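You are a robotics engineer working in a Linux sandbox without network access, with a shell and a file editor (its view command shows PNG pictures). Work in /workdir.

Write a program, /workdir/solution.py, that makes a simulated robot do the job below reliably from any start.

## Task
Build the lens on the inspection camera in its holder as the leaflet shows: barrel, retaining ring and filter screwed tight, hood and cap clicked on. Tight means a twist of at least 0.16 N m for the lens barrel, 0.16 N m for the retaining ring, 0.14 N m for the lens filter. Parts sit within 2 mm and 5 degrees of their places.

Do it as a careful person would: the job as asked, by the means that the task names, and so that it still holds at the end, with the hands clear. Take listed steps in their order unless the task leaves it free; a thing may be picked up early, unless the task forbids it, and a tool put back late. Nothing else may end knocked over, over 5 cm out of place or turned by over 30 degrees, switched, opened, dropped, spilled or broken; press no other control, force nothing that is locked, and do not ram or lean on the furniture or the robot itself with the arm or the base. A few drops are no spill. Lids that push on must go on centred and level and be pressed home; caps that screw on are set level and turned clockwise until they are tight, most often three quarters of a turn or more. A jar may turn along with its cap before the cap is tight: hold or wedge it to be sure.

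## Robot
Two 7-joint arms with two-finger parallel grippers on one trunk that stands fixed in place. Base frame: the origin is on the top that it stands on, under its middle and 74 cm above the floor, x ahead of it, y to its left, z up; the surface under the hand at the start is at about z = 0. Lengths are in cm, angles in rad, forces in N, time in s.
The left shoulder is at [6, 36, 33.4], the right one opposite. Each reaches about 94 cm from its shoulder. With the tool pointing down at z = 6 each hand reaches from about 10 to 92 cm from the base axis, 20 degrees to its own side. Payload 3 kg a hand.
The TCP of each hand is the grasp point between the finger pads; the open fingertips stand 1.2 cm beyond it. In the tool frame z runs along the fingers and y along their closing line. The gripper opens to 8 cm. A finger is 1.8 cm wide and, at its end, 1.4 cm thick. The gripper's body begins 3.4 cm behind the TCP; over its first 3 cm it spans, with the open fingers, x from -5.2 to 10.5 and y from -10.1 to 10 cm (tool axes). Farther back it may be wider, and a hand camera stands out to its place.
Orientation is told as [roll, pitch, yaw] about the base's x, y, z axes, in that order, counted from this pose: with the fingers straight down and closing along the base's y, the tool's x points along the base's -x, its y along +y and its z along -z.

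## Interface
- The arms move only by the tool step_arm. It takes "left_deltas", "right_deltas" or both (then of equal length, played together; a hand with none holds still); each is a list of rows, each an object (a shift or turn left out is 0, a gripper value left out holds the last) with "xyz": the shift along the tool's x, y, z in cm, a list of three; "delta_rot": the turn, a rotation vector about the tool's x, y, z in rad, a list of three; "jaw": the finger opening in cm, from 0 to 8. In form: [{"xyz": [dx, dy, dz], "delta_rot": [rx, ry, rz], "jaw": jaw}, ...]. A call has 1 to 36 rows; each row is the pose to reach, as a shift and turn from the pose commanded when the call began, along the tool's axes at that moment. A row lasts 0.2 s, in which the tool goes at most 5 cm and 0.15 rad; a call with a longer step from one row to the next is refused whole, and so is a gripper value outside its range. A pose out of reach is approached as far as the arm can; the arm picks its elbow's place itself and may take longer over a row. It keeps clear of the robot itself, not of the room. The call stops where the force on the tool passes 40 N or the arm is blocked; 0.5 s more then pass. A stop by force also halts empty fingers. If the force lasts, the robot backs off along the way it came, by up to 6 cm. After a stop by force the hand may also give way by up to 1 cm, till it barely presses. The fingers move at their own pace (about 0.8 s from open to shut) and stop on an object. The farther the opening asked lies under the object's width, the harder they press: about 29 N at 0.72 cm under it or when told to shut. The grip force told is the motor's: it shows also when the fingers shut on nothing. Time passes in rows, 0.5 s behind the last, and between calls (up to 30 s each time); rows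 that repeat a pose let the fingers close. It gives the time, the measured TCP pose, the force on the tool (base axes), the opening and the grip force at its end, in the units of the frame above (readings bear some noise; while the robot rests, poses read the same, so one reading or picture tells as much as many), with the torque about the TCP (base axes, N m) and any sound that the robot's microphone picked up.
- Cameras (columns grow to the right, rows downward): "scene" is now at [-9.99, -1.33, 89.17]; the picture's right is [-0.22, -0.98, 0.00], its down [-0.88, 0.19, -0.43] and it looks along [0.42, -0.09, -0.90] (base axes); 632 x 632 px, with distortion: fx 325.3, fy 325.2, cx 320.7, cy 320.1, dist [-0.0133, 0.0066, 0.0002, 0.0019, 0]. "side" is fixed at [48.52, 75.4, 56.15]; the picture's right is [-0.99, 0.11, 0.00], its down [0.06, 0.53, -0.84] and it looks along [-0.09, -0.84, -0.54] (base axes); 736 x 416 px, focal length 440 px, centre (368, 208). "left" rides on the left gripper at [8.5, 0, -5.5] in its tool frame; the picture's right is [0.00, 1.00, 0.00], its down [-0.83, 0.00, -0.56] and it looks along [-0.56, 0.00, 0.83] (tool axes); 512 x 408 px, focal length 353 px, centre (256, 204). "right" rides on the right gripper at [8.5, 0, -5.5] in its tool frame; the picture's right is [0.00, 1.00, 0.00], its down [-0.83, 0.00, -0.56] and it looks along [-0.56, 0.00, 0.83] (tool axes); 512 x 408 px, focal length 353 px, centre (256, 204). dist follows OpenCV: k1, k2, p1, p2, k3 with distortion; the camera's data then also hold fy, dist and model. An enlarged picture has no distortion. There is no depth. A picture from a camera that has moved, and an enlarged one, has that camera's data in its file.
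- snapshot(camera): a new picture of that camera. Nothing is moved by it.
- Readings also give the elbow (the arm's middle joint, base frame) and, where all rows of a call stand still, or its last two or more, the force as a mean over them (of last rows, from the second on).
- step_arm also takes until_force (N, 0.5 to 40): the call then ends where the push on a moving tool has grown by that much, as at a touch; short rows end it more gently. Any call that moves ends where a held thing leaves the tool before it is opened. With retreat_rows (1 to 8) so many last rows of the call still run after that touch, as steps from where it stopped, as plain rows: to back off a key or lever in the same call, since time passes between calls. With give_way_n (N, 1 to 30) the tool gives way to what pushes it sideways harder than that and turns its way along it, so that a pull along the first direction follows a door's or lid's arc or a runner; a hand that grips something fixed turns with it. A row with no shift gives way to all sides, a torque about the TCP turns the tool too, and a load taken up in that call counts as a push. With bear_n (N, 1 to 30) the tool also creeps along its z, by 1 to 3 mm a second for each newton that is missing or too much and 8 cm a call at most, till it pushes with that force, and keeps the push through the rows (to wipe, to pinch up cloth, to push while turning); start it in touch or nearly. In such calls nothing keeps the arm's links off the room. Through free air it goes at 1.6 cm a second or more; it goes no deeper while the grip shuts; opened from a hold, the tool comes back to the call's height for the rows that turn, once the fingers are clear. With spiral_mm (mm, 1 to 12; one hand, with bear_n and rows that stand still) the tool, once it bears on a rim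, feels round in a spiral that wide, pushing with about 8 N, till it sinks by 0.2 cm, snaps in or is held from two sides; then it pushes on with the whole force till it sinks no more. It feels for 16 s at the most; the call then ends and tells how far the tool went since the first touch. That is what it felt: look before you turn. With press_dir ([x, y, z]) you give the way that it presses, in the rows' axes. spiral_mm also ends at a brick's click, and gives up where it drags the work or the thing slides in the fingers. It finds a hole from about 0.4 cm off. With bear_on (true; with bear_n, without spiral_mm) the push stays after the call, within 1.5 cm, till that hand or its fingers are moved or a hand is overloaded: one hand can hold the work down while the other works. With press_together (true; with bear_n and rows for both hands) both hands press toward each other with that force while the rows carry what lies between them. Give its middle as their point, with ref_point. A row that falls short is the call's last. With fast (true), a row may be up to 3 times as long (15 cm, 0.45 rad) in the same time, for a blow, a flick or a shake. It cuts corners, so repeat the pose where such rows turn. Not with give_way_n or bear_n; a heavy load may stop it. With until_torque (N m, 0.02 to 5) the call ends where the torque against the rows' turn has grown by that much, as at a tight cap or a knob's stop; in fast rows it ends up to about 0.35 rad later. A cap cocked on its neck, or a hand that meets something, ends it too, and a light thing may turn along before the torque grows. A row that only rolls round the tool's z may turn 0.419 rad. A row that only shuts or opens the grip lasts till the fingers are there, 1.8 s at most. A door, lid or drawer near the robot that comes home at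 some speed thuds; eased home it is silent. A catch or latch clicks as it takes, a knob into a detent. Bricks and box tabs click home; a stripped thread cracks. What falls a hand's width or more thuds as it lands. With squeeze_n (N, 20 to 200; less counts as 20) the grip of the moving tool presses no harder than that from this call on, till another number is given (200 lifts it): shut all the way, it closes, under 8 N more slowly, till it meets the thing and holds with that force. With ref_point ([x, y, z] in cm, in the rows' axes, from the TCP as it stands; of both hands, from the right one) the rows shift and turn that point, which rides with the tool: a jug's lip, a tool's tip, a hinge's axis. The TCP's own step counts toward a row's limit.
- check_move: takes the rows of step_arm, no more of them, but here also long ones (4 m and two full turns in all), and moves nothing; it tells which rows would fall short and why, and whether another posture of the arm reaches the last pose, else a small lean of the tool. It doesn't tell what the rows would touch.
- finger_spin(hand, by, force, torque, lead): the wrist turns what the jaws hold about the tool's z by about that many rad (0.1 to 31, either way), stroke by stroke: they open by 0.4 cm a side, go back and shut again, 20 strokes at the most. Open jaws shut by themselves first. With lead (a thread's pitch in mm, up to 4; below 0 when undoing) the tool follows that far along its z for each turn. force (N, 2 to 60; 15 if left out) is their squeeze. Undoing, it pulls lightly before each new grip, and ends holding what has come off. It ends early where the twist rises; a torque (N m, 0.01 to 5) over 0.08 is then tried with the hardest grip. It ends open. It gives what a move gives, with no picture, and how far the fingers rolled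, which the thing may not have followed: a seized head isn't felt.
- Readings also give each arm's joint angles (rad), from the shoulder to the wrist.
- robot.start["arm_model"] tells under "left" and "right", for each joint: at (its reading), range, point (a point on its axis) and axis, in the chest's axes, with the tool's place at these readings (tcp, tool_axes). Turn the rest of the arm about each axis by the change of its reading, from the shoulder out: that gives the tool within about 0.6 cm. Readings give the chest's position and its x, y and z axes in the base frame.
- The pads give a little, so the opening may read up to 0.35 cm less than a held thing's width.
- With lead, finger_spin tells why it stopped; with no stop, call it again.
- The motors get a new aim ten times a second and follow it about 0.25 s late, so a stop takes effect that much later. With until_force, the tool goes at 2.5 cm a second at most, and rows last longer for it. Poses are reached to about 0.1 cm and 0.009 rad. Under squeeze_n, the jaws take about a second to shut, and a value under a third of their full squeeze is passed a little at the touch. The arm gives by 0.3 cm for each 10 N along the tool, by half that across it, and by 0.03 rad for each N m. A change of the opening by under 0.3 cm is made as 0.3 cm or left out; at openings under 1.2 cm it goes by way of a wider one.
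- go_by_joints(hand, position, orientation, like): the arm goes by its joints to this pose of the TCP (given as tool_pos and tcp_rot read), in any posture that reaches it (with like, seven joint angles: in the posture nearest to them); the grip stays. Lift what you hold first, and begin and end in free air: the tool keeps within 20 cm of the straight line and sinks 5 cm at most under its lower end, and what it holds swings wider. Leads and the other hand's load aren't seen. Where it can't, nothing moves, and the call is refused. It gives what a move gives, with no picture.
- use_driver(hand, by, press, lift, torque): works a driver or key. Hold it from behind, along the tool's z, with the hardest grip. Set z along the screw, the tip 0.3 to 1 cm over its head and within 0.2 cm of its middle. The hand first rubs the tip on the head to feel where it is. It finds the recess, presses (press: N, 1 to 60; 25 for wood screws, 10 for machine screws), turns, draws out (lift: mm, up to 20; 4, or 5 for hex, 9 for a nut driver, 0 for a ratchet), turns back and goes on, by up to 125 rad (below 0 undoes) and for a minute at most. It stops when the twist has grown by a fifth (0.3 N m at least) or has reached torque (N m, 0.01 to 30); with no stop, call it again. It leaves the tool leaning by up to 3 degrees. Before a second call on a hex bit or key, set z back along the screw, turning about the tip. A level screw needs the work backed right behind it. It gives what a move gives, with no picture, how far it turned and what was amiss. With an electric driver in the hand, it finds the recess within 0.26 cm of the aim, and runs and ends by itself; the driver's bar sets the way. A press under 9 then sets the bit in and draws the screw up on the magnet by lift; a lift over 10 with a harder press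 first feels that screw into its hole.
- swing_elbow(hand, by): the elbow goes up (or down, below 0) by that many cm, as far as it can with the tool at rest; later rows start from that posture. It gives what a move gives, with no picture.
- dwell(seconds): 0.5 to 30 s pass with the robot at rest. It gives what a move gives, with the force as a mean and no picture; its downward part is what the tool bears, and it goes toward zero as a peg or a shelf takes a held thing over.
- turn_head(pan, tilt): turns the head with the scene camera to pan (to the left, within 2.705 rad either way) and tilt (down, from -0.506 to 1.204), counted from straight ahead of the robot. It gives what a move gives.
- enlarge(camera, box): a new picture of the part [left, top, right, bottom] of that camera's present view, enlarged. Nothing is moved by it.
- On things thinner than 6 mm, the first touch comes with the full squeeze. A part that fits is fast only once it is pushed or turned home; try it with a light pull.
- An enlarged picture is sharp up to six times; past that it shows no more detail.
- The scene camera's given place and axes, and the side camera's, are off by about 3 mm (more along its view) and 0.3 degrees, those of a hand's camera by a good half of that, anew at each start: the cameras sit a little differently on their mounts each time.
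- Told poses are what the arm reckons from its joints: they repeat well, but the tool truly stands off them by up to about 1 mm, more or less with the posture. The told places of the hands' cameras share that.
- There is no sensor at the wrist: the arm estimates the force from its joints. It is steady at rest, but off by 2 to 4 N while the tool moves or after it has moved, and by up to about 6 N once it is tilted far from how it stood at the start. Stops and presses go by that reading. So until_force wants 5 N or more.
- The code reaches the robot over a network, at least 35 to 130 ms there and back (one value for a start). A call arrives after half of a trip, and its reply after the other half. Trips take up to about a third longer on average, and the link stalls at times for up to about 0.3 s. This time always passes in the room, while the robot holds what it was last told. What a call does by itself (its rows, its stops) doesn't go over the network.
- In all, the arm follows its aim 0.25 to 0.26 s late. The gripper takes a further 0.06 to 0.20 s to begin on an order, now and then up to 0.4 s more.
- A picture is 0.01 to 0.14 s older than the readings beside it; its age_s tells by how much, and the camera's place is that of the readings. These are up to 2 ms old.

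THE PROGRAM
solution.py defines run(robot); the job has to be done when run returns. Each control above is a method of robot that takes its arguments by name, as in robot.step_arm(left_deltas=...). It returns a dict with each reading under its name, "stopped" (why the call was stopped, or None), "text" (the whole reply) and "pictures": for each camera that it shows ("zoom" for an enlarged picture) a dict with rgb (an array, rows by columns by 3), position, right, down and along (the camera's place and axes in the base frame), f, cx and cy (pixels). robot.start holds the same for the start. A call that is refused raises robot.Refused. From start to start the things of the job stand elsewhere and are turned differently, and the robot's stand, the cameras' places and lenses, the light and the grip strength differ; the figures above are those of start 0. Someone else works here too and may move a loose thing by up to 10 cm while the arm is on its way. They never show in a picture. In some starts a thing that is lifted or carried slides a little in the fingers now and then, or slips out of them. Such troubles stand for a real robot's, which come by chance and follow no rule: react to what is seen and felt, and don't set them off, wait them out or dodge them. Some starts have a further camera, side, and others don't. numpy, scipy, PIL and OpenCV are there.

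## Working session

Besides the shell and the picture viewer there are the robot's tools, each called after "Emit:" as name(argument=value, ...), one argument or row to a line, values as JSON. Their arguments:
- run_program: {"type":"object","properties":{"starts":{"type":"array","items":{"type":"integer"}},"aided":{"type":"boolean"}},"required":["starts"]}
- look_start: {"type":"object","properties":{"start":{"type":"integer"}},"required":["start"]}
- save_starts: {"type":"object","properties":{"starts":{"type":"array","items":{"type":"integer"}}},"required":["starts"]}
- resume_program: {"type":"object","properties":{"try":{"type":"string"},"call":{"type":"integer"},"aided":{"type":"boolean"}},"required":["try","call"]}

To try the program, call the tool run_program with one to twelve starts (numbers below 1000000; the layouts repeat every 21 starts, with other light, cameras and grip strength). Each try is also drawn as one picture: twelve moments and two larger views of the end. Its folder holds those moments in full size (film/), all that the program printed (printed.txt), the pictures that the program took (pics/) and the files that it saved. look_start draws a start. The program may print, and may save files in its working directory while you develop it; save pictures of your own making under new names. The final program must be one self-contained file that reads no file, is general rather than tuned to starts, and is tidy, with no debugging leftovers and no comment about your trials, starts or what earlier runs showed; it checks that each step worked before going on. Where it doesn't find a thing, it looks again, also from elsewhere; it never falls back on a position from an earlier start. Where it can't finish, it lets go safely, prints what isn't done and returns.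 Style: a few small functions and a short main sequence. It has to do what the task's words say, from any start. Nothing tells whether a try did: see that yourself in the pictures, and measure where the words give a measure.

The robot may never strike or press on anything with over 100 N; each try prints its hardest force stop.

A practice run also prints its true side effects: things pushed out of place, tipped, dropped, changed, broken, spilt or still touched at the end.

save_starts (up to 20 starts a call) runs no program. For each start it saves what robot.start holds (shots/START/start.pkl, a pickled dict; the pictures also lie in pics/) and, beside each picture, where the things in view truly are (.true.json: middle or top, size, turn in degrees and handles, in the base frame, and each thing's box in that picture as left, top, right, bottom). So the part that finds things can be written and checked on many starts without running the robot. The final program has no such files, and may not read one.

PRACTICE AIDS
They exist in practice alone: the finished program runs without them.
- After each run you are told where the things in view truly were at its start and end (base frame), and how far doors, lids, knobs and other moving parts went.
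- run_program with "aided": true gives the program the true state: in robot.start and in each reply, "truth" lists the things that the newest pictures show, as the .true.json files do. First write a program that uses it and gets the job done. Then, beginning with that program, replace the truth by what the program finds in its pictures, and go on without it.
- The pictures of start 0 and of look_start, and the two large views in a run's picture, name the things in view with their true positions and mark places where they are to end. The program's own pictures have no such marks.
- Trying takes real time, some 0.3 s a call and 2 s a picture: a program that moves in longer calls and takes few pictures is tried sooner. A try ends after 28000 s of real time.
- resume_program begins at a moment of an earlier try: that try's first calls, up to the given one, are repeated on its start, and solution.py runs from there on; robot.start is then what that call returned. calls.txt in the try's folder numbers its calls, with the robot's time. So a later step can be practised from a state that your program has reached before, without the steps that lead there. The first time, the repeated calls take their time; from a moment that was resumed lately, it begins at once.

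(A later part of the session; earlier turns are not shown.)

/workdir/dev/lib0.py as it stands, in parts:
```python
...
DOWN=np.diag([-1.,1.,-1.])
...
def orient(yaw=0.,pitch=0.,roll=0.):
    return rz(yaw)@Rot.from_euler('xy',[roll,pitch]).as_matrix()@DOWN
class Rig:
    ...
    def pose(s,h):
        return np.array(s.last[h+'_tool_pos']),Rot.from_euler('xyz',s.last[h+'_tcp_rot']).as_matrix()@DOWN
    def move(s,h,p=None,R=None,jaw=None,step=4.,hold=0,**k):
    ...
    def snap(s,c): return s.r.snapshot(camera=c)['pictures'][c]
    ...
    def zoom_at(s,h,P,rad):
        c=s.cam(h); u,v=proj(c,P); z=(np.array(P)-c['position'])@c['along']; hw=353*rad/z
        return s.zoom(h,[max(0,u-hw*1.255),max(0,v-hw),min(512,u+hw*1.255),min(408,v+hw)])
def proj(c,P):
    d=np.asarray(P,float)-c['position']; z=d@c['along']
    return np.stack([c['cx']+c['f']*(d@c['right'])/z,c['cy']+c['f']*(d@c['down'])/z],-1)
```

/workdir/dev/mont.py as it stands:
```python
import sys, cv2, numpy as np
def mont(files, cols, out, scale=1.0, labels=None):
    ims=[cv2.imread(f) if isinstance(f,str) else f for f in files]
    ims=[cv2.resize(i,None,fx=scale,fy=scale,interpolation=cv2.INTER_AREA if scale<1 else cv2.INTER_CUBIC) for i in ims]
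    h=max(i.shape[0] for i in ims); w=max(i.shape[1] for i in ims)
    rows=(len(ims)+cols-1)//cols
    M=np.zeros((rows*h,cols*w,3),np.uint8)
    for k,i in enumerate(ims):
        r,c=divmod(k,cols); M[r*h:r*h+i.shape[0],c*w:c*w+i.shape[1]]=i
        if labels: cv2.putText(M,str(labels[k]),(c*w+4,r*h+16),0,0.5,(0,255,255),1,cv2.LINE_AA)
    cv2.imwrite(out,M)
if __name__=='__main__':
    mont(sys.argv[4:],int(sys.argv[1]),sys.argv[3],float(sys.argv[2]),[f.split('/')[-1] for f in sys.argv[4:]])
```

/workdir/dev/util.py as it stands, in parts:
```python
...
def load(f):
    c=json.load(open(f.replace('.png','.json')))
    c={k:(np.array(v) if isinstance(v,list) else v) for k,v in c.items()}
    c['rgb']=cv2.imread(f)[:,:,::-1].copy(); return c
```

View /workdir/out/l.png

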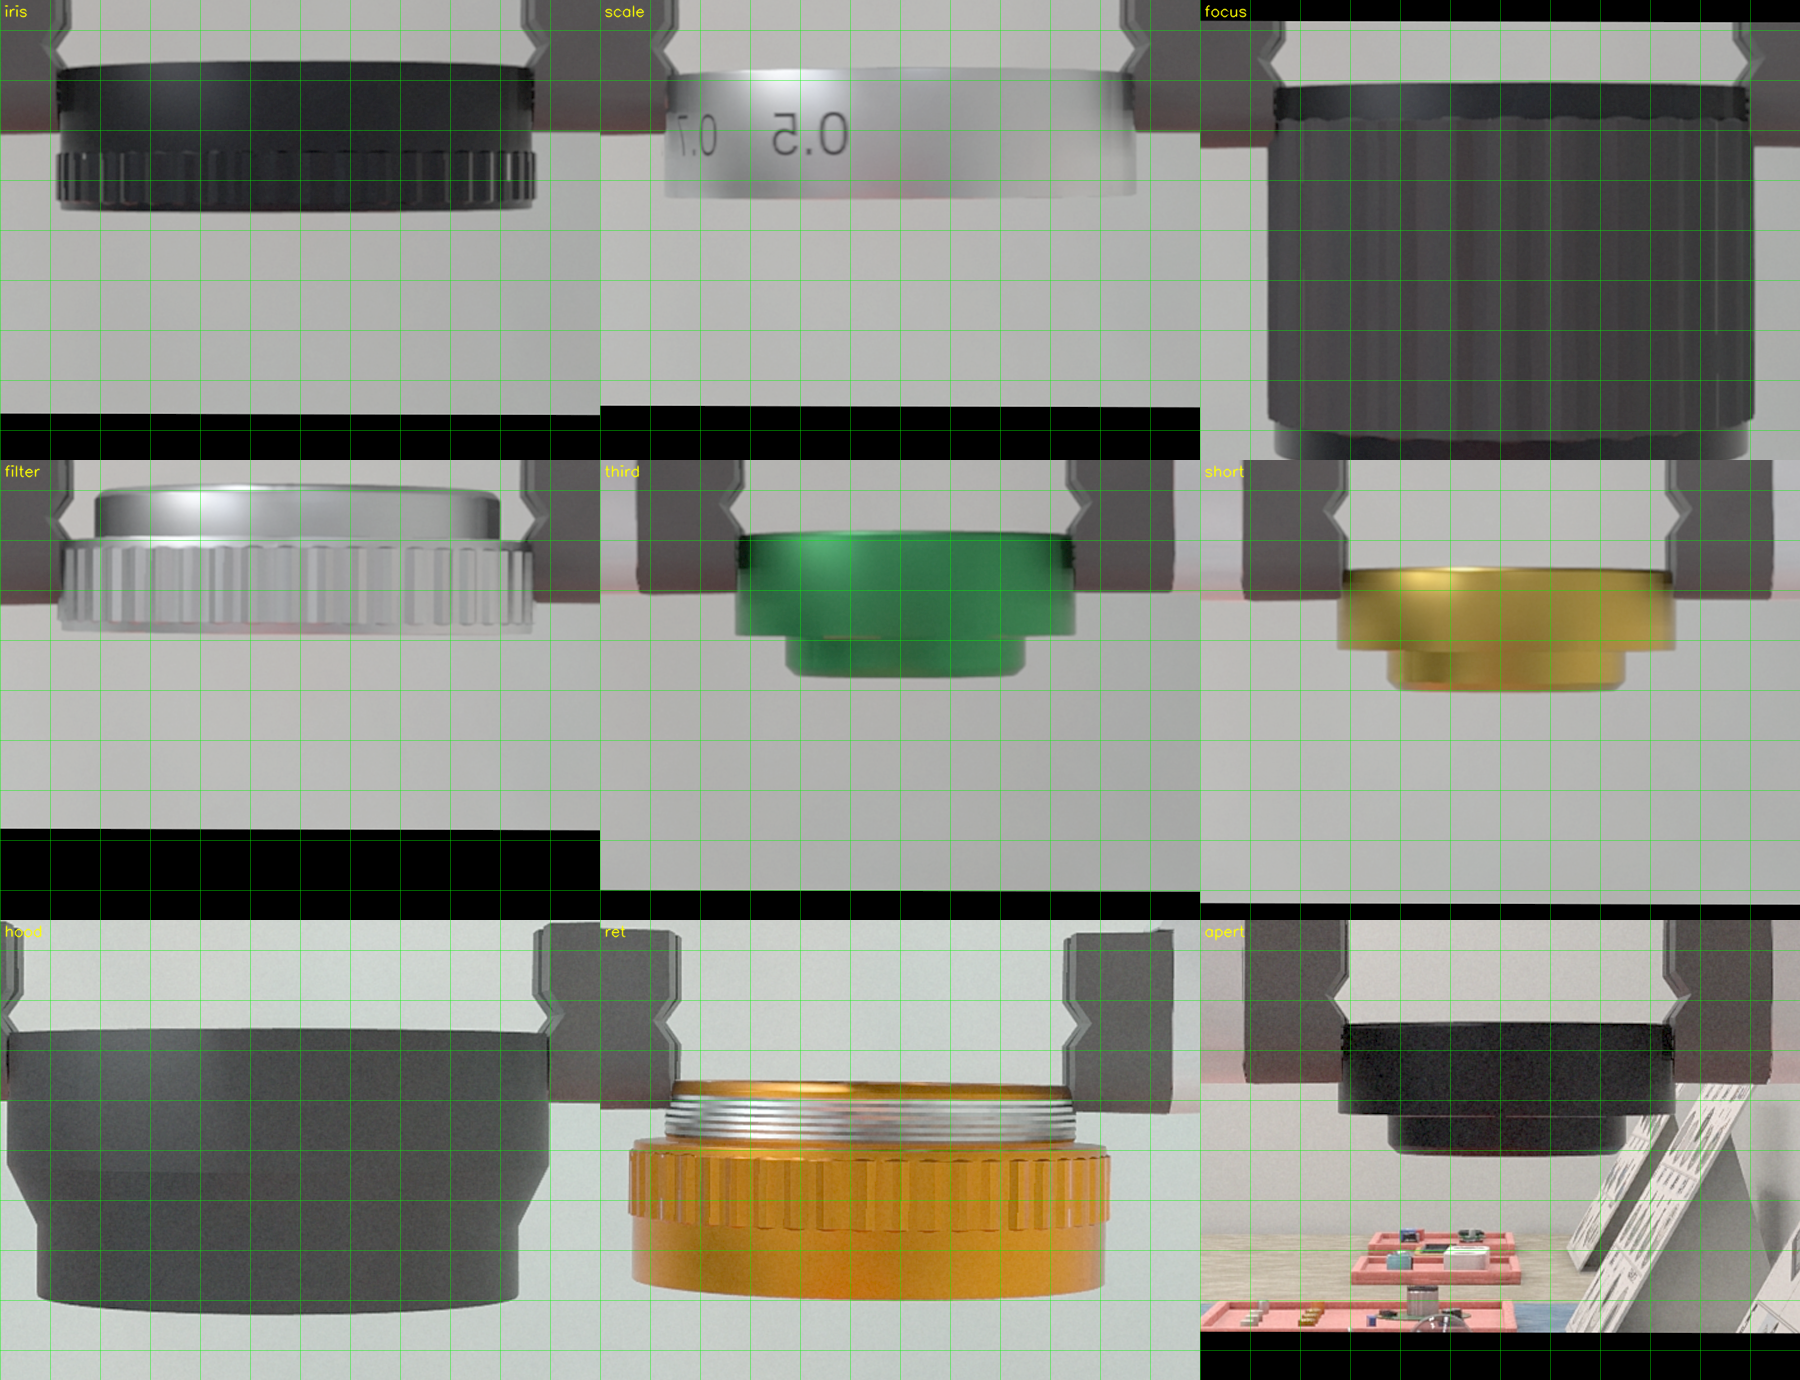

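```bash
cd /workdir; python3 - <<'E'
import pickle,numpy as np,sys
sys.path.insert(0,'dev')
from lib0 import *
np.set_printoptions(precision=3,suppress=True)
for i in range(21):
    d=pickle.load(open(f'shots/{i}/start.pkl','rb'))
    s=''
    for h in('left','right'):
        c=d['pictures'][h]; m=d['arm_model'][h]; R=np.array(m['tool_axes']); 
        p=np.array(d[h+'_tool_pos']); R=Rot.from_euler('xyz',d[h+'_tcp_rot']).as_matrix()@DOWN
        s+=f" {R.T@(c['position']-p)} {R.T@c['along']} {c['f']} {c['cx']} {c['cy']} {c['rgb'].shape[:2]} {c.get('dist')}"
    print(i,s, d['arm_model']['left']['point'][0],d['arm_model']['right']['point'][0], d['left_tcp_rot'])
E
```

```text
0  [ 8.44  0.02 -5.47] [-0.562  0.001  0.827] 353.0 256.0 204.0 (408, 512) None [ 8.521  0.066 -5.483] [-0.563  0.001  0.827] 353.0 256.0 204.0 (408, 512) None [6.0, 36.0, 0.0] [6.0, -36.0, 0.0] [0.0, 0.0, 0.0]
1  [ 8.5  -0.06 -5.48] [-0.563 -0.     0.827] 353.0 256.0 204.0 (408, 512) None [ 8.48   0.003 -5.53 ] [-0.563  0.     0.826] 353.0 256.0 204.0 (408, 512) None [6.0, 36.0, 0.0] [6.0, -36.0, 0.0] [0.0, 0.0, 0.0]
2  [ 8.54  0.04 -5.48] [-0.562 -0.     0.827] 353.0 256.0 204.0 (408, 512) None [ 8.48  -0.061 -5.52 ] [-0.562  0.001  0.827] 353.0 256.0 204.0 (408, 512) None [6.0, 36.0, 0.0] [6.0, -36.0, 0.0] [0.0, 0.0, 0.0]
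3  [ 8.53   0.023 -5.47 ] [-0.562  0.     0.827] 353.0 256.0 204.0 (408, 512) None [ 8.54  0.   -5.52] [-0.563 -0.001  0.826] 353.0 256.0 204.0 (408, 512) None [6.0, 36.0, 0.0] [6.0, -36.0, 0.0] [0.0, 0.0, -0.002]
4  [ 8.47 -0.04 -5.49] [-0.561 -0.001  0.828] 353.0 256.0 204.0 (408, 512) None [ 8.471  0.027 -5.523] [-0.563  0.     0.827] 353.0 256.0 204.0 (408, 512) None [6.0, 36.0, 0.0] [6.0, -36.0, 0.0] [0.0, 0.0, 0.0]
5  [ 8.57 -0.04 -5.49] [-0.563  0.002  0.827] 353.0 256.0 204.0 (408, 512) None [ 8.49  -0.023 -5.52 ] [-0.563  0.001  0.827] 353.0 256.0 204.0 (408, 512) None [6.0, 36.0, 0.0] [6.0, -36.0, 0.0] [0.0, 0.0, 0.0]
6  [ 8.46   0.002 -5.49 ] [-0.561  0.002  0.828] 353.0 256.0 204.0 (408, 512) None [ 8.5   0.06 -5.52] [-0.561 -0.     0.828] 353.0 256.0 204.0 (408, 512) None [6.0, 36.0, 0.0] [6.0, -36.0, 0.0] [-0.002, 0.0, -0.002]
7  [ 8.54  0.06 -5.47] [-0.562 -0.001  0.827] 353.0 256.0 204.0 (408, 512) None [ 8.54   0.016 -5.55 ] [-0.562 -0.002  0.827] 353.0 256.0 204.0 (408, 512) None [6.0, 36.0, 0.0] [6.0, -36.0, 0.0] [0.0, 0.0, 0.0]
8  [ 8.52  0.06 -5.5 ] [-0.563 -0.     0.826] 353.0 256.0 204.0 (408, 512) None [ 8.55  0.   -5.47] [-0.564  0.     0.826] 353.0 256.0 204.0 (408, 512) None [6.0, 36.0, 0.0] [6.0, -36.0, 0.0] [0.0, 0.0, 0.0]
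9  [ 8.5   0.05 -5.46] [-0.563 -0.001  0.827] 353.0 256.0 204.0 (408, 512) None [ 8.54  0.01 -5.51] [-0.563 -0.001  0.827] 353.0 256.0 204.0 (408, 512) None [6.0, 36.0, 0.0] [6.0, -36.0, 0.0] [0.0, 0.0, 0.0]
10  [ 8.55  -0.027 -5.46 ] [-0.562  0.001  0.827] 353.0 256.0 204.0 (408, 512) None [ 8.499 -0.033 -5.537] [-0.562  0.     0.827] 353.0 256.0 204.0 (408, 512) None [6.0, 36.0, 0.0] [6.0, -36.0, 0.0] [0.0, 0.0, -0.002]
11  [ 8.48 -0.06 -5.45] [-0.564 -0.     0.826] 353.0 256.0 204.0 (408, 512) None [ 8.46 -0.02 -5.52] [-0.564 -0.001  0.826] 353.0 256.0 204.0 (408, 512) None [6.0, 36.0, 0.0] [6.0, -36.0, 0.0] [0.0, 0.0, 0.0]
12  [ 8.47  0.04 -5.49] [-0.561  0.001  0.828] 353.0 256.0 204.0 (408, 512) None [ 8.531  0.02  -5.493] [-0.563  0.     0.827] 353.0 256.0 204.0 (408, 512) None [6.0, 36.0, 0.0] [6.0, -36.0, 0.0] [0.0, 0.0, 0.0]
13  [ 8.471 -0.06  -5.483] [-0.564 -0.002  0.826] 353.0 256.0 204.0 (408, 512) None [ 8.42 -0.02 -5.54] [-0.563 -0.001  0.827] 353.0 256.0 204.0 (408, 512) None [6.0, 36.0, 0.0] [6.0, -36.0, 0.0] [0.0, 0.002, 0.0]
14  [ 8.59  -0.027 -5.46 ] [-0.562  0.001  0.827] 353.0 256.0 204.0 (408, 512) None [ 8.5   -0.033 -5.52 ] [-0.562  0.     0.827] 353.0 256.0 204.0 (408, 512) None [6.0, 36.0, 0.0] [6.0, -36.0, 0.0] [0.0, 0.0, -0.002]
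15  [ 8.53  0.05 -5.5 ] [-0.562  0.     0.827] 353.0 256.0 204.0 (408, 512) None [ 8.52   0.007 -5.53 ] [-0.562 -0.001  0.827] 353.0 256.0 204.0 (408, 512) None [6.0, 36.0, 0.0] [6.0, -36.0, 0.0] [0.0, 0.0, 0.0]
16  [ 8.57  -0.017 -5.46 ] [-0.562  0.     0.827] 353.0 256.0 204.0 (408, 512) None [ 8.511 -0.033 -5.503] [-0.562 -0.002  0.827] 353.0 256.0 204.0 (408, 512) None [6.0, 36.0, 0.0] [6.0, -36.0, 0.0] [0.0, 0.0, -0.002]
17  [ 8.49 -0.04 -5.47] [-0.562 -0.001  0.827] 353.0 256.0 204.0 (408, 512) None [ 8.45 -0.01 -5.5 ] [-0.562 -0.     0.827] 353.0 256.0 204.0 (408, 512) None [6.0, 36.0, 0.0] [6.0, -36.0, 0.0] [-0.001, 0.0, 0.003]
18  [ 8.57   0.009 -5.48 ] [-0.56   0.     0.828] 353.0 256.0 204.0 (408, 512) None [ 8.48 -0.02 -5.53] [-0.561 -0.     0.828] 353.0 256.0 204.0 (408, 512) None [6.0, 36.0, 0.0] [6.0, -36.0, 0.0] [0.0, 0.0, 0.001]
19  [ 8.53  0.07 -5.46] [-0.562  0.002  0.827] 353.0 256.0 204.0 (408, 512) None [ 8.54  0.01 -5.54] [-0.562  0.002  0.827] 353.0 256.0 204.0 (408, 512) None [6.0, 36.0, 0.0] [6.0, -36.0, 0.0] [0.0, 0.0, 0.0]
20  [ 8.55  0.03 -5.47] [-0.563  0.001  0.827] 353.0 256.0 204.0 (408, 512) None [ 8.53  0.   -5.51] [-0.563  0.001  0.827] 353.0 256.0 204.0 (408, 512) None [6.0, 36.0, 0.0] [6.0, -36.0, 0.0] [0.0, 0.0, 0.0]
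```

```bash
cd /workdir; python3 - <<'E'
import json,pickle,glob,math
import numpy as np
ALL={}
for i in range(21):
    th={}
    for f in glob.glob(f'shots/{i}/pics/*.true.json'):
        for t in json.load(open(f))['things']: th[t['name']]=t
    ALL[i]=th
    s=''
    for n,t in th.items():
        if n in('leaflet','kit tray'): continue
        x,y,_=t['centre']; sg=1 if y>0 else -1
        r=math.hypot(x-6,y-36*sg); r2=math.hypot(x-6,y+36*sg)
        if r<28.5: s+=f" | {n} r{r:.0f} b{math.degrees(math.atan2(sg*(y-36*sg),x-6)):.0f} o{r2:.0f}{'T' if t['foot_top_z'][0]>.3 else ''}"+(f" yaw{t['yaw']}" if 'barrel' in n else '')
    print(i,s)
pickle.dump(ALL,open('dev/truth.pkl','wb'))
E
python3 - <<'E'
import sys; sys.path.insert(0,'/workdir/dev')
import cv2
from mont import mont
a=cv2.imread('/workdir/shots/5/pics/000_scene.png')[0:330,0:400]
b=cv2.imread('/workdir/shots/4/pics/000_scene.png')[0:330,0:400]
c=cv2.imread('/workdir/shots/13/pics/000_scene.png')[0:330,0:400]
mont([a,b,c],3,'/workdir/out/l.png',1.5)
E
```

```text
0  | second lens cell r26 b-81 o46 | third lens cell r27 b-61 o50 | front lens cell r26 b-31 o63T | iris ring r14 b26 o79 | scale ring r24 b36 o88T | retaining ring r18 b-50 o59
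1  | aperture stop r28 b-64 o49 | front lens cell r21 b-73 o52 | scale ring r20 b12 o79 | lens barrel r14 b-81 o58 yaw33.0 | retaining ring r25 b-21 o67T | lens filter r16 b-49 o61 | dust cap r21 b8 o78T
2  | short spacer r12 b-15 o70 | second lens cell r26 b19 o84T | third lens cell r28 b34 o91 | front lens cell r24 b-10 o72T | iris ring r17 b-62 o57 | lens hood r21 b-13 o70T
3  | third lens cell r20 b1 o75T | long spacer r26 b-36 o61T | scale ring r15 b-81 o57 | lens filter r27 b-26 o65T | dust cap r20 b-50 o58
4  | rear lens cell r24 b17 o82 | short spacer r26 b-43 o58T | long spacer r25 b-86 o47 | iris ring r25 b-75 o48 | lens filter r22 b-19 o68T
5  | rear lens cell r26 b-19 o68T | third lens cell r18 b-34 o64T | long spacer r19 b28 o82T | scale ring r25 b-72 o48 | retaining ring r24 b-78 o49 | dust cap r15 b-73 o57
6  | third lens cell r27 b-80 o46 | long spacer r16 b29 o81 | front lens cell r24 b-34 o62T | iris ring r17 b-84 o55
7  | rear lens cell r16 b-31 o65 | long spacer r23 b19 o82 | iris ring r24 b-17 o69T | scale ring r22 b30 o86 | focus ring r28 b8 o81T | lens filter r14 b-46 o63 | dust cap r27 b-85 o45
8  | third lens cell r22 b-81 o50 | iris ring r25 b-3 o75T | lens barrel r14 b53 o84 yaw90.0 | lens filter r28 b16 o84T
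9  | second lens cell r13 b28 o79 | aperture stop r23 b-10 o72T | scale ring r23 b-18 o69T | lens barrel r23 b12 o80 yaw-19.0 | retaining ring r22 b-72 o51
10  | second lens cell r22 b-30 o64T | aperture stop r13 b-91 o59 | front lens cell r26 b-58 o52 | lens barrel r19 b40 o86 yaw22.0 | retaining ring r24 b-33 o62T | lens filter r23 b4 o77T | lens hood r26 b-67 o49
11  | rear lens cell r24 b8 o79 | second lens cell r19 b-5 o73T | long spacer r22 b-93 o50 | iris ring r19 b-36 o63 | scale ring r27 b19 o85T | retaining ring r27 b-27 o64T | lens filter r17 b5 o75
12  | rear lens cell r28 b-3 o76T | short spacer r15 b-77 o58 | second lens cell r26 b40 o91 | third lens cell r21 b12 o79T | front lens cell r19 b-10 o71T | lens filter r16 b-71 o57
13  | rear lens cell r19 b18 o80T | aperture stop r19 b-8 o72T | long spacer r27 b12 o82T | lens barrel r28 b-30 o63T yaw84.0 | retaining ring r19 b16 o79 | lens filter r21 b-83 o51 | dust cap r26 b-38 o60T
14  | short spacer r18 b-91 o54 | third lens cell r22 b25 o84 | iris ring r15 b32 o81 | lens barrel r19 b-60 o56 yaw-169.0 | retaining ring r20 b-77 o53 | lens filter r21 b1 o75T
15  | long spacer r25 b-35 o61T | front lens cell r16 b-81 o56 | lens barrel r19 b-53 o58 yaw-113.0 | retaining ring r27 b13 o82T | lens hood r20 b-12 o71T
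16  | second lens cell r21 b12 o79T | third lens cell r17 b-17 o69T | iris ring r25 b-48 o56T | scale ring r25 b-75 o48 | focus ring r28 b-16 o70T
17  | short spacer r28 b-61 o50 | second lens cell r22 b-16 o69T | long spacer r25 b-38 o60T | front lens cell r23 b-69 o52 | iris ring r27 b39 o92 | scale ring r16 b-75 o57 | retaining ring r25 b-13 o71T | lens filter r23 b9 o79T
18  | rear lens cell r21 b-29 o64T | aperture stop r28 b-8 o73T | third lens cell r17 b-63 o57 | lens filter r20 b-7 o72T
19  | aperture stop r15 b-32 o66 | scale ring r25 b-40 o59T | lens filter r21 b-63 o54 | lens hood r23 b-9 o72T | dust cap r22 b-18 o69T
20  | short spacer r13 b-49 o63 | second lens cell r17 b1 o74 | aperture stop r28 b-45 o56T | long spacer r22 b-33 o63T | front lens cell r27 b-60 o51T | iris ring r17 b-3 o73T | focus ring r22 b-38 o61T | retaining ring r28 b-73 o46 | lens hood r24 b19 o83T
```

View /workdir/out/l.png

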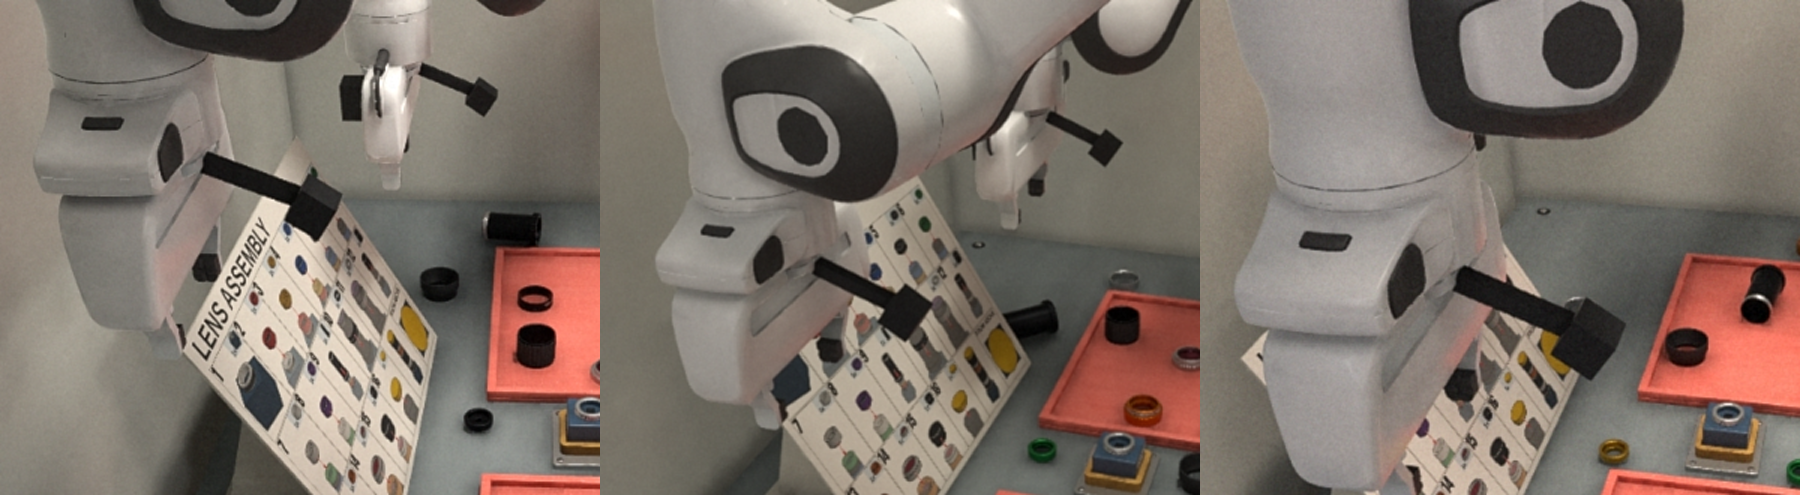

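```bash
cd /workdir; cat > dev/e1.py <<'E'
def run(robot):
    g=Rig(robot)
    h='right'
    g.move('left',[35,55,35],orient())
    g.move(h,[40,-36,20],orient())
    def chk(h,pts):
        p0,R0=g.pose(h)
        rows=[{'xyz':list(R0.T@(np.array(p)-p0)),'delta_rot':list(Rot.from_matrix(R0.T@R).as_rotvec())} for p,R in pts]
        r=robot.check_move(**{h+'_deltas':rows}); return r['text']
    import re
    def short(t):
        if 'fall short' not in t: return 'OK'
        m=re.search(r'short: row ([\d, ]+) \(row \d+: (.*?); short by ([\d.]+) cm and ([\d.]+) rad(.*)\)',t)
        if not m: return t
        why=m[2].replace("the arm would meet the robot's body",'body')
        e=m[5]; e='ALT' if 'no clear' not in e else ('lean'+e[e.index('['):e.index(']')+1] if '[' in e else '-')
        return f'{m[1].replace(", ","")}:{why[:22]} {m[3]} {e}'
    t0=time.time(); n=0
    print(chk(h,[([40,-36,15],orient())]))
    for b in (0,35):
        u=np.array([math.cos(math.radians(b)),-math.sin(math.radians(b)),0]); base=np.array([6,-36,0.])
        for r in (13,16,19,22,25):
            for cam,tilts in (('in',(0,10,20,30,40)),('out',(0,-10,-20))):
                s=''
                for t in tilts:
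                    yaw=-math.radians(b)+(0 if cam=='in' else math.radians(179))
                    R=orient(yaw,math.radians(t)); P=base+r*u
                    rows=[(base+34*u+[0,0,12],orient(yaw/2)),(base+34*u+[0,0,12],R),(P+[0,0,6],R),(P+[0,0,1.6],R)]
                    tx=chk(h,rows); n+=1
                    s+=f' | {t}: {short(tx)}'
                    if 'ALT' in s and n<12: print(tx)
                print(b,r,cam,s)
    print(n,time.time()-t0, orient(0,0.5)[:,2])
E
cat dev/lib0.py dev/e1.py > solution.py
```

```text
(no output)
```

Emit:
run_program(
  starts=[13],
)

```text
start 13: the program ran to its end; ended at 10 s after 83 calls; force stops 0; side effects: none; picture: runs/007_start13/film.png
truly, at the start (base frame, cm): rear lens cell middle [24.4, 42.0, 1.5], turned 5.0 degrees; short spacer middle [42.9, 10.7, 0.6], turned -128.0 degrees; second lens cell middle [33.3, 54.3, 0.8], turned 40.0 degrees; aperture stop middle [24.5, 33.3, 1.5], turned 106.0 degrees; third lens cell middle [22.1, 11.0, 0.7], turned 13.0 degrees; long spacer middle [32.4, 41.5, 1.7], turned 28.0 degrees; front lens cell middle [44.3, 23.0, 0.8], turned 147.0 degrees; iris ring middle [17.1, -4.4, 0.7], turned 130.0 degrees; scale ring middle [54.3, -18.4, 0.6], turned -155.0 degrees; focus ring middle [16.5, 3.9, 1.8], turned -168.0 degrees; lens barrel middle [30.1, -22.2, 3.0], turned 84.0 degrees; retaining ring middle [24.5, -41.3, 1.0], turned 119.0 degrees; lens filter middle [8.4, -15.2, 0.7], turned 23.0 degrees; lens hood middle [38.1, -9.2, 2.1], turned -57.0 degrees; dust cap middle [26.6, 20.1, 1.5], turned -135.0 degrees; leaflet middle [60.4, 14.3, 13.3], turned -91.0 degrees
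truly, at the end (base frame, cm): rear lens cell middle [24.4, 42.0, 1.5], turned 5.0 degrees; short spacer middle [42.9, 10.7, 0.6], turned -128.0 degrees; second lens cell middle [33.3, 54.3, 0.8], turned 40.0 degrees; aperture stop middle [24.5, 33.3, 1.5], turned 106.0 degrees; third lens cell middle [22.1, 11.0, 0.7], turned 13.0 degrees; long spacer middle [32.4, 41.5, 1.7], turned 28.0 degrees; front lens cell middle [44.3, 23.0, 0.8], turned 147.0 degrees; iris ring middle [17.1, -4.4, 0.7], turned 130.0 degrees; scale ring middle [54.3, -18.4, 0.6], turned -155.0 degrees; focus ring middle [16.5, 3.9, 1.8], turned -168.0 degrees; lens barrel middle [30.1, -22.2, 3.0], turned 84.0 degrees; retaining ring middle [24.5, -41.3, 1.0], turned 119.0 degrees; lens filter middle [8.4, -15.2, 0.7], turned 23.0 degrees; lens hood middle [38.1, -9.2, 2.1], turned -57.0 degrees; dust cap middle [26.6, 20.1, 1.5], turned -135.0 degrees; kit tray middle [32.0, -17.3, 0.9], turned -90.0 degrees
every row is in reach
0 13 in  | 0: 34:joint 4 at its end (1  13.1 - | 10: 34:joint 4 at its end (1  9.7 - | 20: 34:body 5.7 lean[0.0, 0.524, 0.0] | 30: 34:body 1.5 lean[-0.314, 0.367, 0.192] | 40: 34:joint 4 at its end (1  0.9 lean[-0.14, 0.192, 0.122]
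0 13 out  | 0: 34:body 15.6 lean[0.017, 0.524, 0.0] | -10: 34:body 12.3 lean[0.0, 0.262, 0.0] | -20: 34:body 8.2 lean[-0.175, 0.192, 0.07]
0 16 in  | 0: 34:joint 4 at its end (1  9.9 - | 10: 34:joint 4 at its end (1  6.4 lean[-0.367, 0.367, 0.07] | 20: 34:joint 4 at its end (1  2.4 lean[0.0, 0.262, 0.0] | 30: 4:body 3.7 lean[-0.157, 0.192, 0.087] | 40: OK
0 16 out  | 0: 34:body 12.6 ALT | -10: 34:body 9.0 ALT | -20: 34:body 5.3 ALT
0 19 in  | 0: 34:joint 4 at its end (1  6.5 lean[0.0, 0.262, 0.0] | 10: 34:joint 4 at its end (1  2.9 lean[-0.175, 0.192, 0.035] | 20: OK | 30: OK | 40: OK
0 19 out  | 0: 34:body 9.6 ALT | -10: 34:body 6.3 ALT | -20: 34:body 2.5 ALT
0 22 in  | 0: 3:joint 4 at its end (1  2.7 ALT | 10: OK | 20: OK | 30: OK | 40: OK
0 22 out  | 0: 34:body 6.9 ALT | -10: 34:body 3.1 ALT | -20: OK
0 25 in  | 0: OK | 10: OK | 20: OK | 30: OK | 40: OK
0 25 out  | 0: 34:body 4.1 ALT | -10: OK | -20: OK
35 13 in  | 0: 34:joint 4 at its end (1  13.0 - | 10: 34:joint 4 at its end (1  9.4 - | 20: 34:joint 4 at its end (1  5.2 lean[0.297, 0.436, 0.0] | 30: 34:joint 4 at its end (1  0.7 lean[0.157, 0.209, 0.0] | 40: 34:joint 4 at its end (1  1.0 lean[-0.017, 0.227, 0.122]
35 13 out  | 0: 34:body 15.6 lean[-0.087, 0.524, 0.0] | -10: 34:body 12.0 lean[-0.035, 0.262, 0.035] | -20: 34:body 8.3 lean[0.192, -0.14, -0.087]
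35 16 in  | 0: 34:joint 4 at its end (1  9.9 lean[0.297, 0.436, 0.0] | 10: 34:joint 4 at its end (1  6.5 lean[-0.087, 0.506, 0.07] | 20: 34:joint 4 at its end (1  2.1 lean[-0.035, 0.244, 0.07] | 30: OK | 40: OK
35 16 out  | 0: 34:body 12.6 ALT | -10: 34:body 9.0 ALT | -20: 34:body 5.3 ALT
35 19 in  | 0: 34:joint 4 at its end (1  6.7 lean[0.157, 0.209, 0.0] | 10: 34:joint 4 at its end (1  2.8 lean[-0.035, 0.262, 0.035] | 20: OK | 30: OK | 40: OK
35 19 out  | 0: 34:body 9.7 ALT | -10: 34:body 6.2 ALT | -20: 34:body 2.3 ALT
35 22 in  | 0: 3:joint 4 at its end (1  2.9 ALT | 10: OK | 20: OK | 30: OK | 40: OK
35 22 out  | 0: 34:body 6.7 ALT | -10: 34:body 3.1 ALT | -20: OK
35 25 in  | 0: OK | 10: OK | 20: OK | 30: OK | 40: OK
35 25 out  | 0: 34:body 4.2 ALT | -10: 4:joint 1, 7 at its end  1.5 ALT | -20: OK
80 18.98621416091919 [-0.47942554  0.         -0.87758256]
```

```bash
cd /workdir; d=$(ls -d runs/* | tail -1); cat $d/printed.txt
```

```text
every row is in reach
0 13 in  | 0: 34:joint 4 at its end (1  13.1 - | 10: 34:joint 4 at its end (1  9.7 - | 20: 34:body 5.7 lean[0.0, 0.524, 0.0] | 30: 34:body 1.5 lean[-0.314, 0.367, 0.192] | 40: 34:joint 4 at its end (1  0.9 lean[-0.14, 0.192, 0.122]
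0 13 out  | 0: 34:body 15.6 lean[0.017, 0.524, 0.0] | -10: 34:body 12.3 lean[0.0, 0.262, 0.0] | -20: 34:body 8.2 lean[-0.175, 0.192, 0.07]
0 16 in  | 0: 34:joint 4 at its end (1  9.9 - | 10: 34:joint 4 at its end (1  6.4 lean[-0.367, 0.367, 0.07] | 20: 34:joint 4 at its end (1  2.4 lean[0.0, 0.262, 0.0] | 30: 4:body 3.7 lean[-0.157, 0.192, 0.087] | 40: OK
0 16 out  | 0: 34:body 12.6 ALT | -10: 34:body 9.0 ALT | -20: 34:body 5.3 ALT
0 19 in  | 0: 34:joint 4 at its end (1  6.5 lean[0.0, 0.262, 0.0] | 10: 34:joint 4 at its end (1  2.9 lean[-0.175, 0.192, 0.035] | 20: OK | 30: OK | 40: OK
0 19 out  | 0: 34:body 9.6 ALT | -10: 34:body 6.3 ALT | -20: 34:body 2.5 ALT
0 22 in  | 0: 3:joint 4 at its end (1  2.7 ALT | 10: OK | 20: OK | 30: OK | 40: OK
0 22 out  | 0: 34:body 6.9 ALT | -10: 34:body 3.1 ALT | -20: OK
0 25 in  | 0: OK | 10: OK | 20: OK | 30: OK | 40: OK
0 25 out  | 0: 34:body 4.1 ALT | -10: OK | -20: OK
35 13 in  | 0: 34:joint 4 at its end (1  13.0 - | 10: 34:joint 4 at its end (1  9.4 - | 20: 34:joint 4 at its end (1  5.2 lean[0.297, 0.436, 0.0] | 30: 34:joint 4 at its end (1  0.7 lean[0.157, 0.209, 0.0] | 40: 34:joint 4 at its end (1  1.0 lean[-0.017, 0.227, 0.122]
35 13 out  | 0: 34:body 15.6 lean[-0.087, 0.524, 0.0] | -10: 34:body 12.0 lean[-0.035, 0.262, 0.035] | -20: 34:body 8.3 lean[0.192, -0.14, -0.087]
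35 16 in  | 0: 34:joint 4 at its end (1  9.9 lean[0.297, 0.436, 0.0] | 10: 34:joint 4 at its end (1  6.5 lean[-0.087, 0.506, 0.07] | 20: 34:joint 4 at its end (1  2.1 lean[-0.035, 0.244, 0.07] | 30: OK | 40: OK
35 16 out  | 0: 34:body 12.6 ALT | -10: 34:body 9.0 ALT | -20: 34:body 5.3 ALT
35 19 in  | 0: 34:joint 4 at its end (1  6.7 lean[0.157, 0.209, 0.0] | 10: 34:joint 4 at its end (1  2.8 lean[-0.035, 0.262, 0.035] | 20: OK | 30: OK | 40: OK
35 19 out  | 0: 34:body 9.7 ALT | -10: 34:body 6.2 ALT | -20: 34:body 2.3 ALT
35 22 in  | 0: 3:joint 4 at its end (1  2.9 ALT | 10: OK | 20: OK | 30: OK | 40: OK
35 22 out  | 0: 34:body 6.7 ALT | -10: 34:body 3.1 ALT | -20: OK
35 25 in  | 0: OK | 10: OK | 20: OK | 30: OK | 40: OK
35 25 out  | 0: 34:body 4.2 ALT | -10: 4:joint 1, 7 at its end  1.5 ALT | -20: OK
80 18.98621416091919 [-0.47942554  0.         -0.87758256]
```

```bash
cd /workdir; python3 - <<'E'
import sys; sys.path.insert(0,'dev')
import pickle, cv2, numpy as np
from lib0 import *
from mont import mont
out=[];lab=[]
for i in range(21):
    d=pickle.load(open(f'shots/{i}/start.pkl','rb'))
    for h in('left','right'):
        p=np.array(d[h+'_tool_pos'])+[0,0,6]
        best=None
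        for cn in('side','scene'):
            c=d['pictures'][cn]
            if abs(c['along'][1])<0.5: continue
            u,v=proj(c,p); z=(p-c['position'])@c['along']; s=c['f']/z
            H,W=c['rgb'].shape[:2]
            if 20<u<W-20 and 5<v<H-20 and (best is None or s>best[0]): best=(s,u,v,c)
        if best:
            s,u,v,c=best; k=9/s
            M=np.array([[k,0,110-k*u],[0,k,110-k*v]])
            out.append(cv2.warpAffine(c['rgb'][:,:,::-1],M,(220,220),flags=cv2.INTER_CUBIC)); lab.append(f'{i}{h[0]}')
mont(out,8,'out/l.png',1,lab)
E
```

```text
(no output)
```

View /workdir/out/l.png

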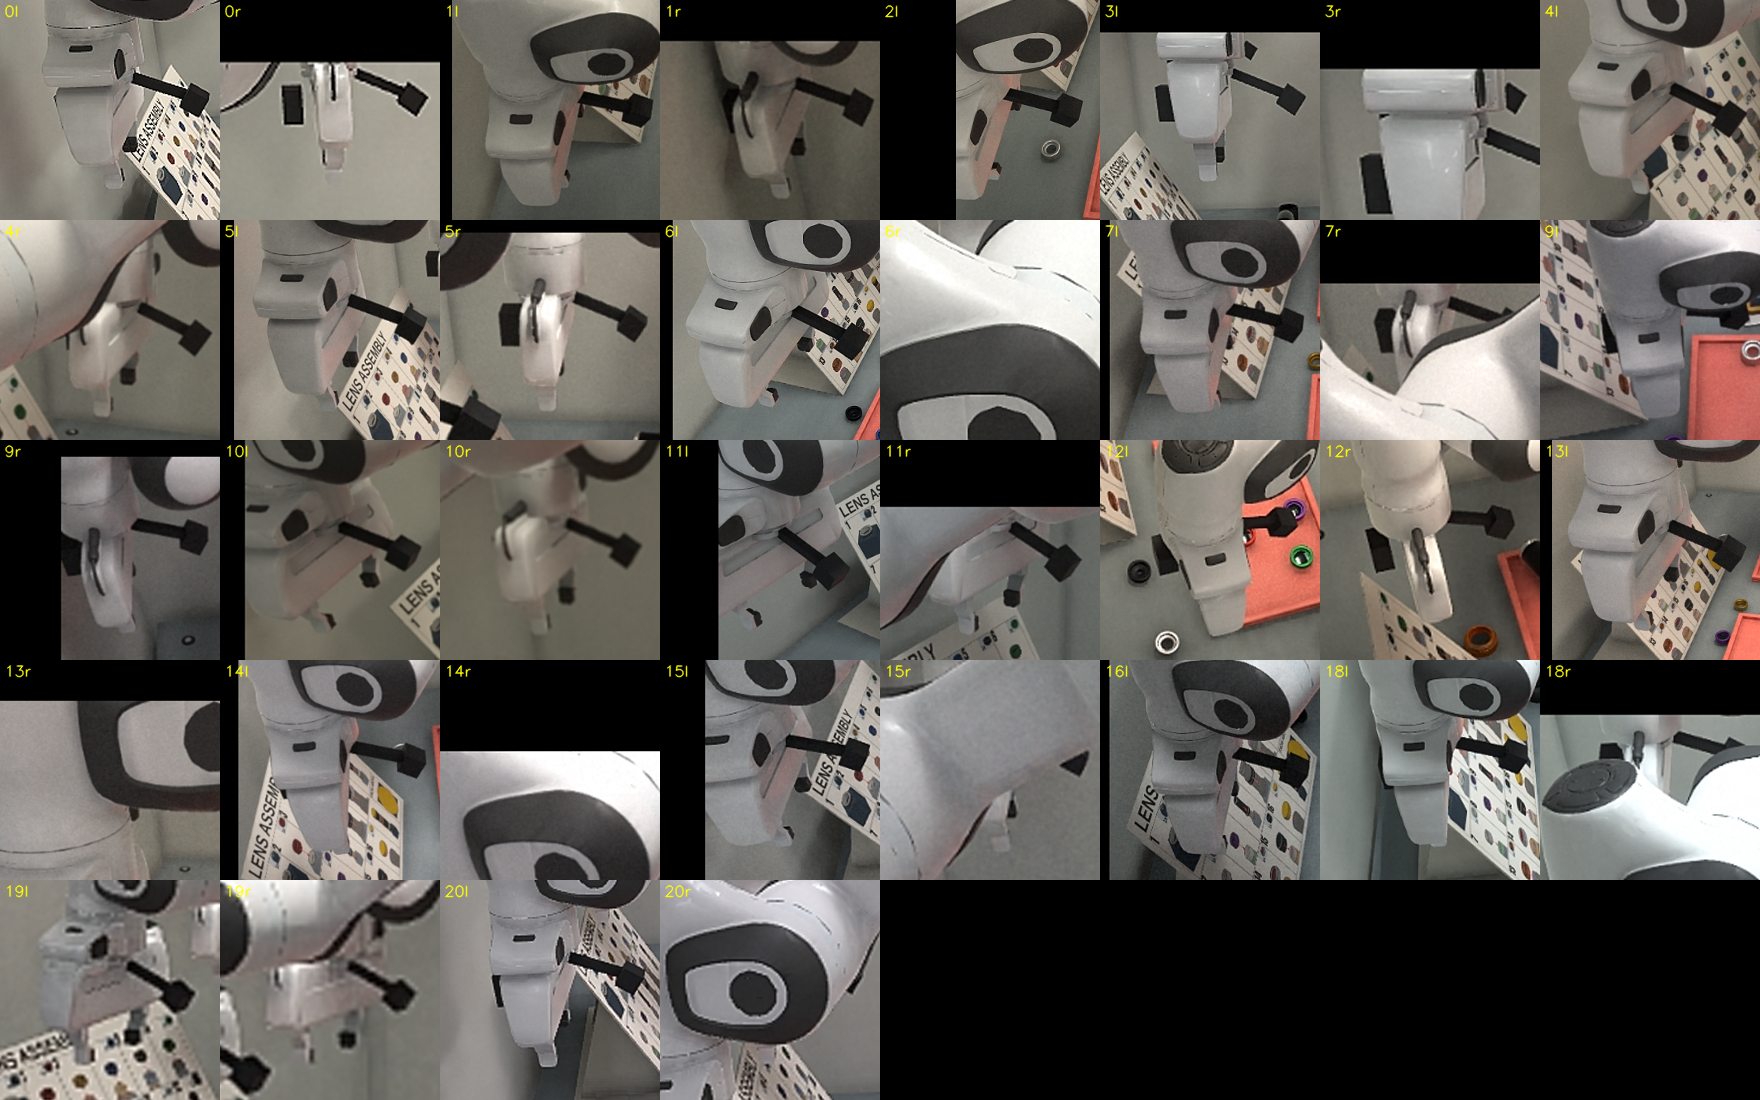

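```bash
cd /workdir; cat >> dev/lib0.py <<'E'
def look_pose(cam_pos,target,up=(0,0,-1)):
    al=np.array(target,float)-cam_pos; al/=np.linalg.norm(al)
    dn=-np.array(up,float); dn-=al*(dn@al); dn/=np.linalg.norm(dn)
    rt=np.cross(dn,al); a=0.5974
    C=np.array([[0,1,0],[-math.cos(a),0,-math.sin(a)],[-math.sin(a),0,math.cos(a)]]).T
    R=np.stack([rt,dn,al],1)@C.T
    return cam_pos-R@[8.5,0,-5.5],R
E
cat > dev/e1.py <<'E'
def run(robot):
    g=Rig(robot); T={t['name']:t for t in robot.start['truth']}; D=[]
    def keep(tag,h,c): D.append((tag,h,c,dict((k,v) for k,v in g.last.items() if k not in('pictures','truth'))))
    g.move('left',[35,55,35],orient()); g.move('right',[35,-45,35],orient())
    g.move('right',[30,-10,25],orient())
    r=robot.snapshot(camera='right')
    for q in r['truth']: T[q['name']]=q
    print(T['inspection camera'])
    M=np.array(T['inspection camera']['centre']); M[2]=T['inspection camera']['foot_top_z'][1]
    for h in('right','left'):
        s=1 if h=='left' else -1
        for yaw,dz in((0,10),(0,3),(-45,3),(-90,3),(-90,10),(-135,3),(0,3),(45,3),(90,3),(90,10),(0,6)):
            g.move(h,M+[0,0,dz],orient(s*math.radians(yaw)),hold=1)
            keep('mount',h,g.zoom_at(h,M,2.6)); print(h,yaw,dz,g.last[h+'_joint angles'])
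        g.move(h,M+[0,0,20],orient()); g.move(h,[38,s*35,36],orient())
    h,o,s='right','left',-1
    show=np.array([36,s*8,26.])
    p,R=look_pose(show+[0,-s*26,-1.2],show+[0,0,-1.2])
    g.move(o,p+[0,-s*8,0],R); g.move(o,p,R)
    for n in('dust cap','lens barrel'):
        t=T[n]; c=np.array(t['centre'])
        yaw=0
        if n=='lens barrel':
            g.move(h,[c[0],c[1],20],orient(),jaw=8); print(t)
            continue
        g.move(h,[c[0],c[1]-12,18],orient(),jaw=8)
        g.move(h,[c[0],c[1],12],orient()); 
        g.move(h,[c[0],c[1],t['foot_top_z'][1]+4],orient()); keep(n,h,g.zoom_at(h,c,3.4))
        g.move(h,[c[0],c[1],t['foot_top_z'][1]+.4],orient(),step=1,until_force=8)
        r=g.move(h,jaw=0,squeeze_n=20,hold=0); pg=g.pose(h)[0]; print(r['right_finger_gap'])
        g.move(h,[c[0],c[1]-6,12],orient()); g.move(h,show,orient(s*-math.pi/2))
        P=g.pose(h)[0]+[0,0,c[2]-pg[2]]
        keep(n+' side',o,g.zoom_at(o,P,2.6)); keep(n+' held',h,g.zoom_at(h,P,3.2)); keep('hand front',o,g.snap(o))
        g.move(h,show+[0,0,14],orient(s*-math.pi/2)); P=g.pose(h)[0]+[0,0,c[2]-pg[2]]
        keep(n+' below',o,g.zoom_at(o,P,2.6))
        g.move(h,[c[0],c[1]-6,12],orient()); g.move(h,pg+[0,0,2],orient()); g.move(h,pg,orient(),step=1,until_force=8)
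        g.move(h,jaw=8); g.move(h,[c[0],c[1]-6,12],orient())
    c=np.array(T['lens barrel']['centre'])
    for yaw in(0,60,120):
        g.move(h,c+[0,0,12],orient(math.radians(yaw))); keep('barrel',h,g.zoom_at(h,c,5.5))
    g.move(h,show+[0,-8,0],orient()); g.move(h,show+[0,-8,-8],orient(),jaw=4); keep('hand side',o,g.snap(o))
    g.move(h,show+[0,-8,-8],orient(-math.pi/2),jaw=4); keep('hand back',o,g.snap(o))
    pickle.dump(D,open('D.pkl','wb'))
E
cat dev/lib0.py dev/e1.py > solution.py
```

```text
(no output)
```

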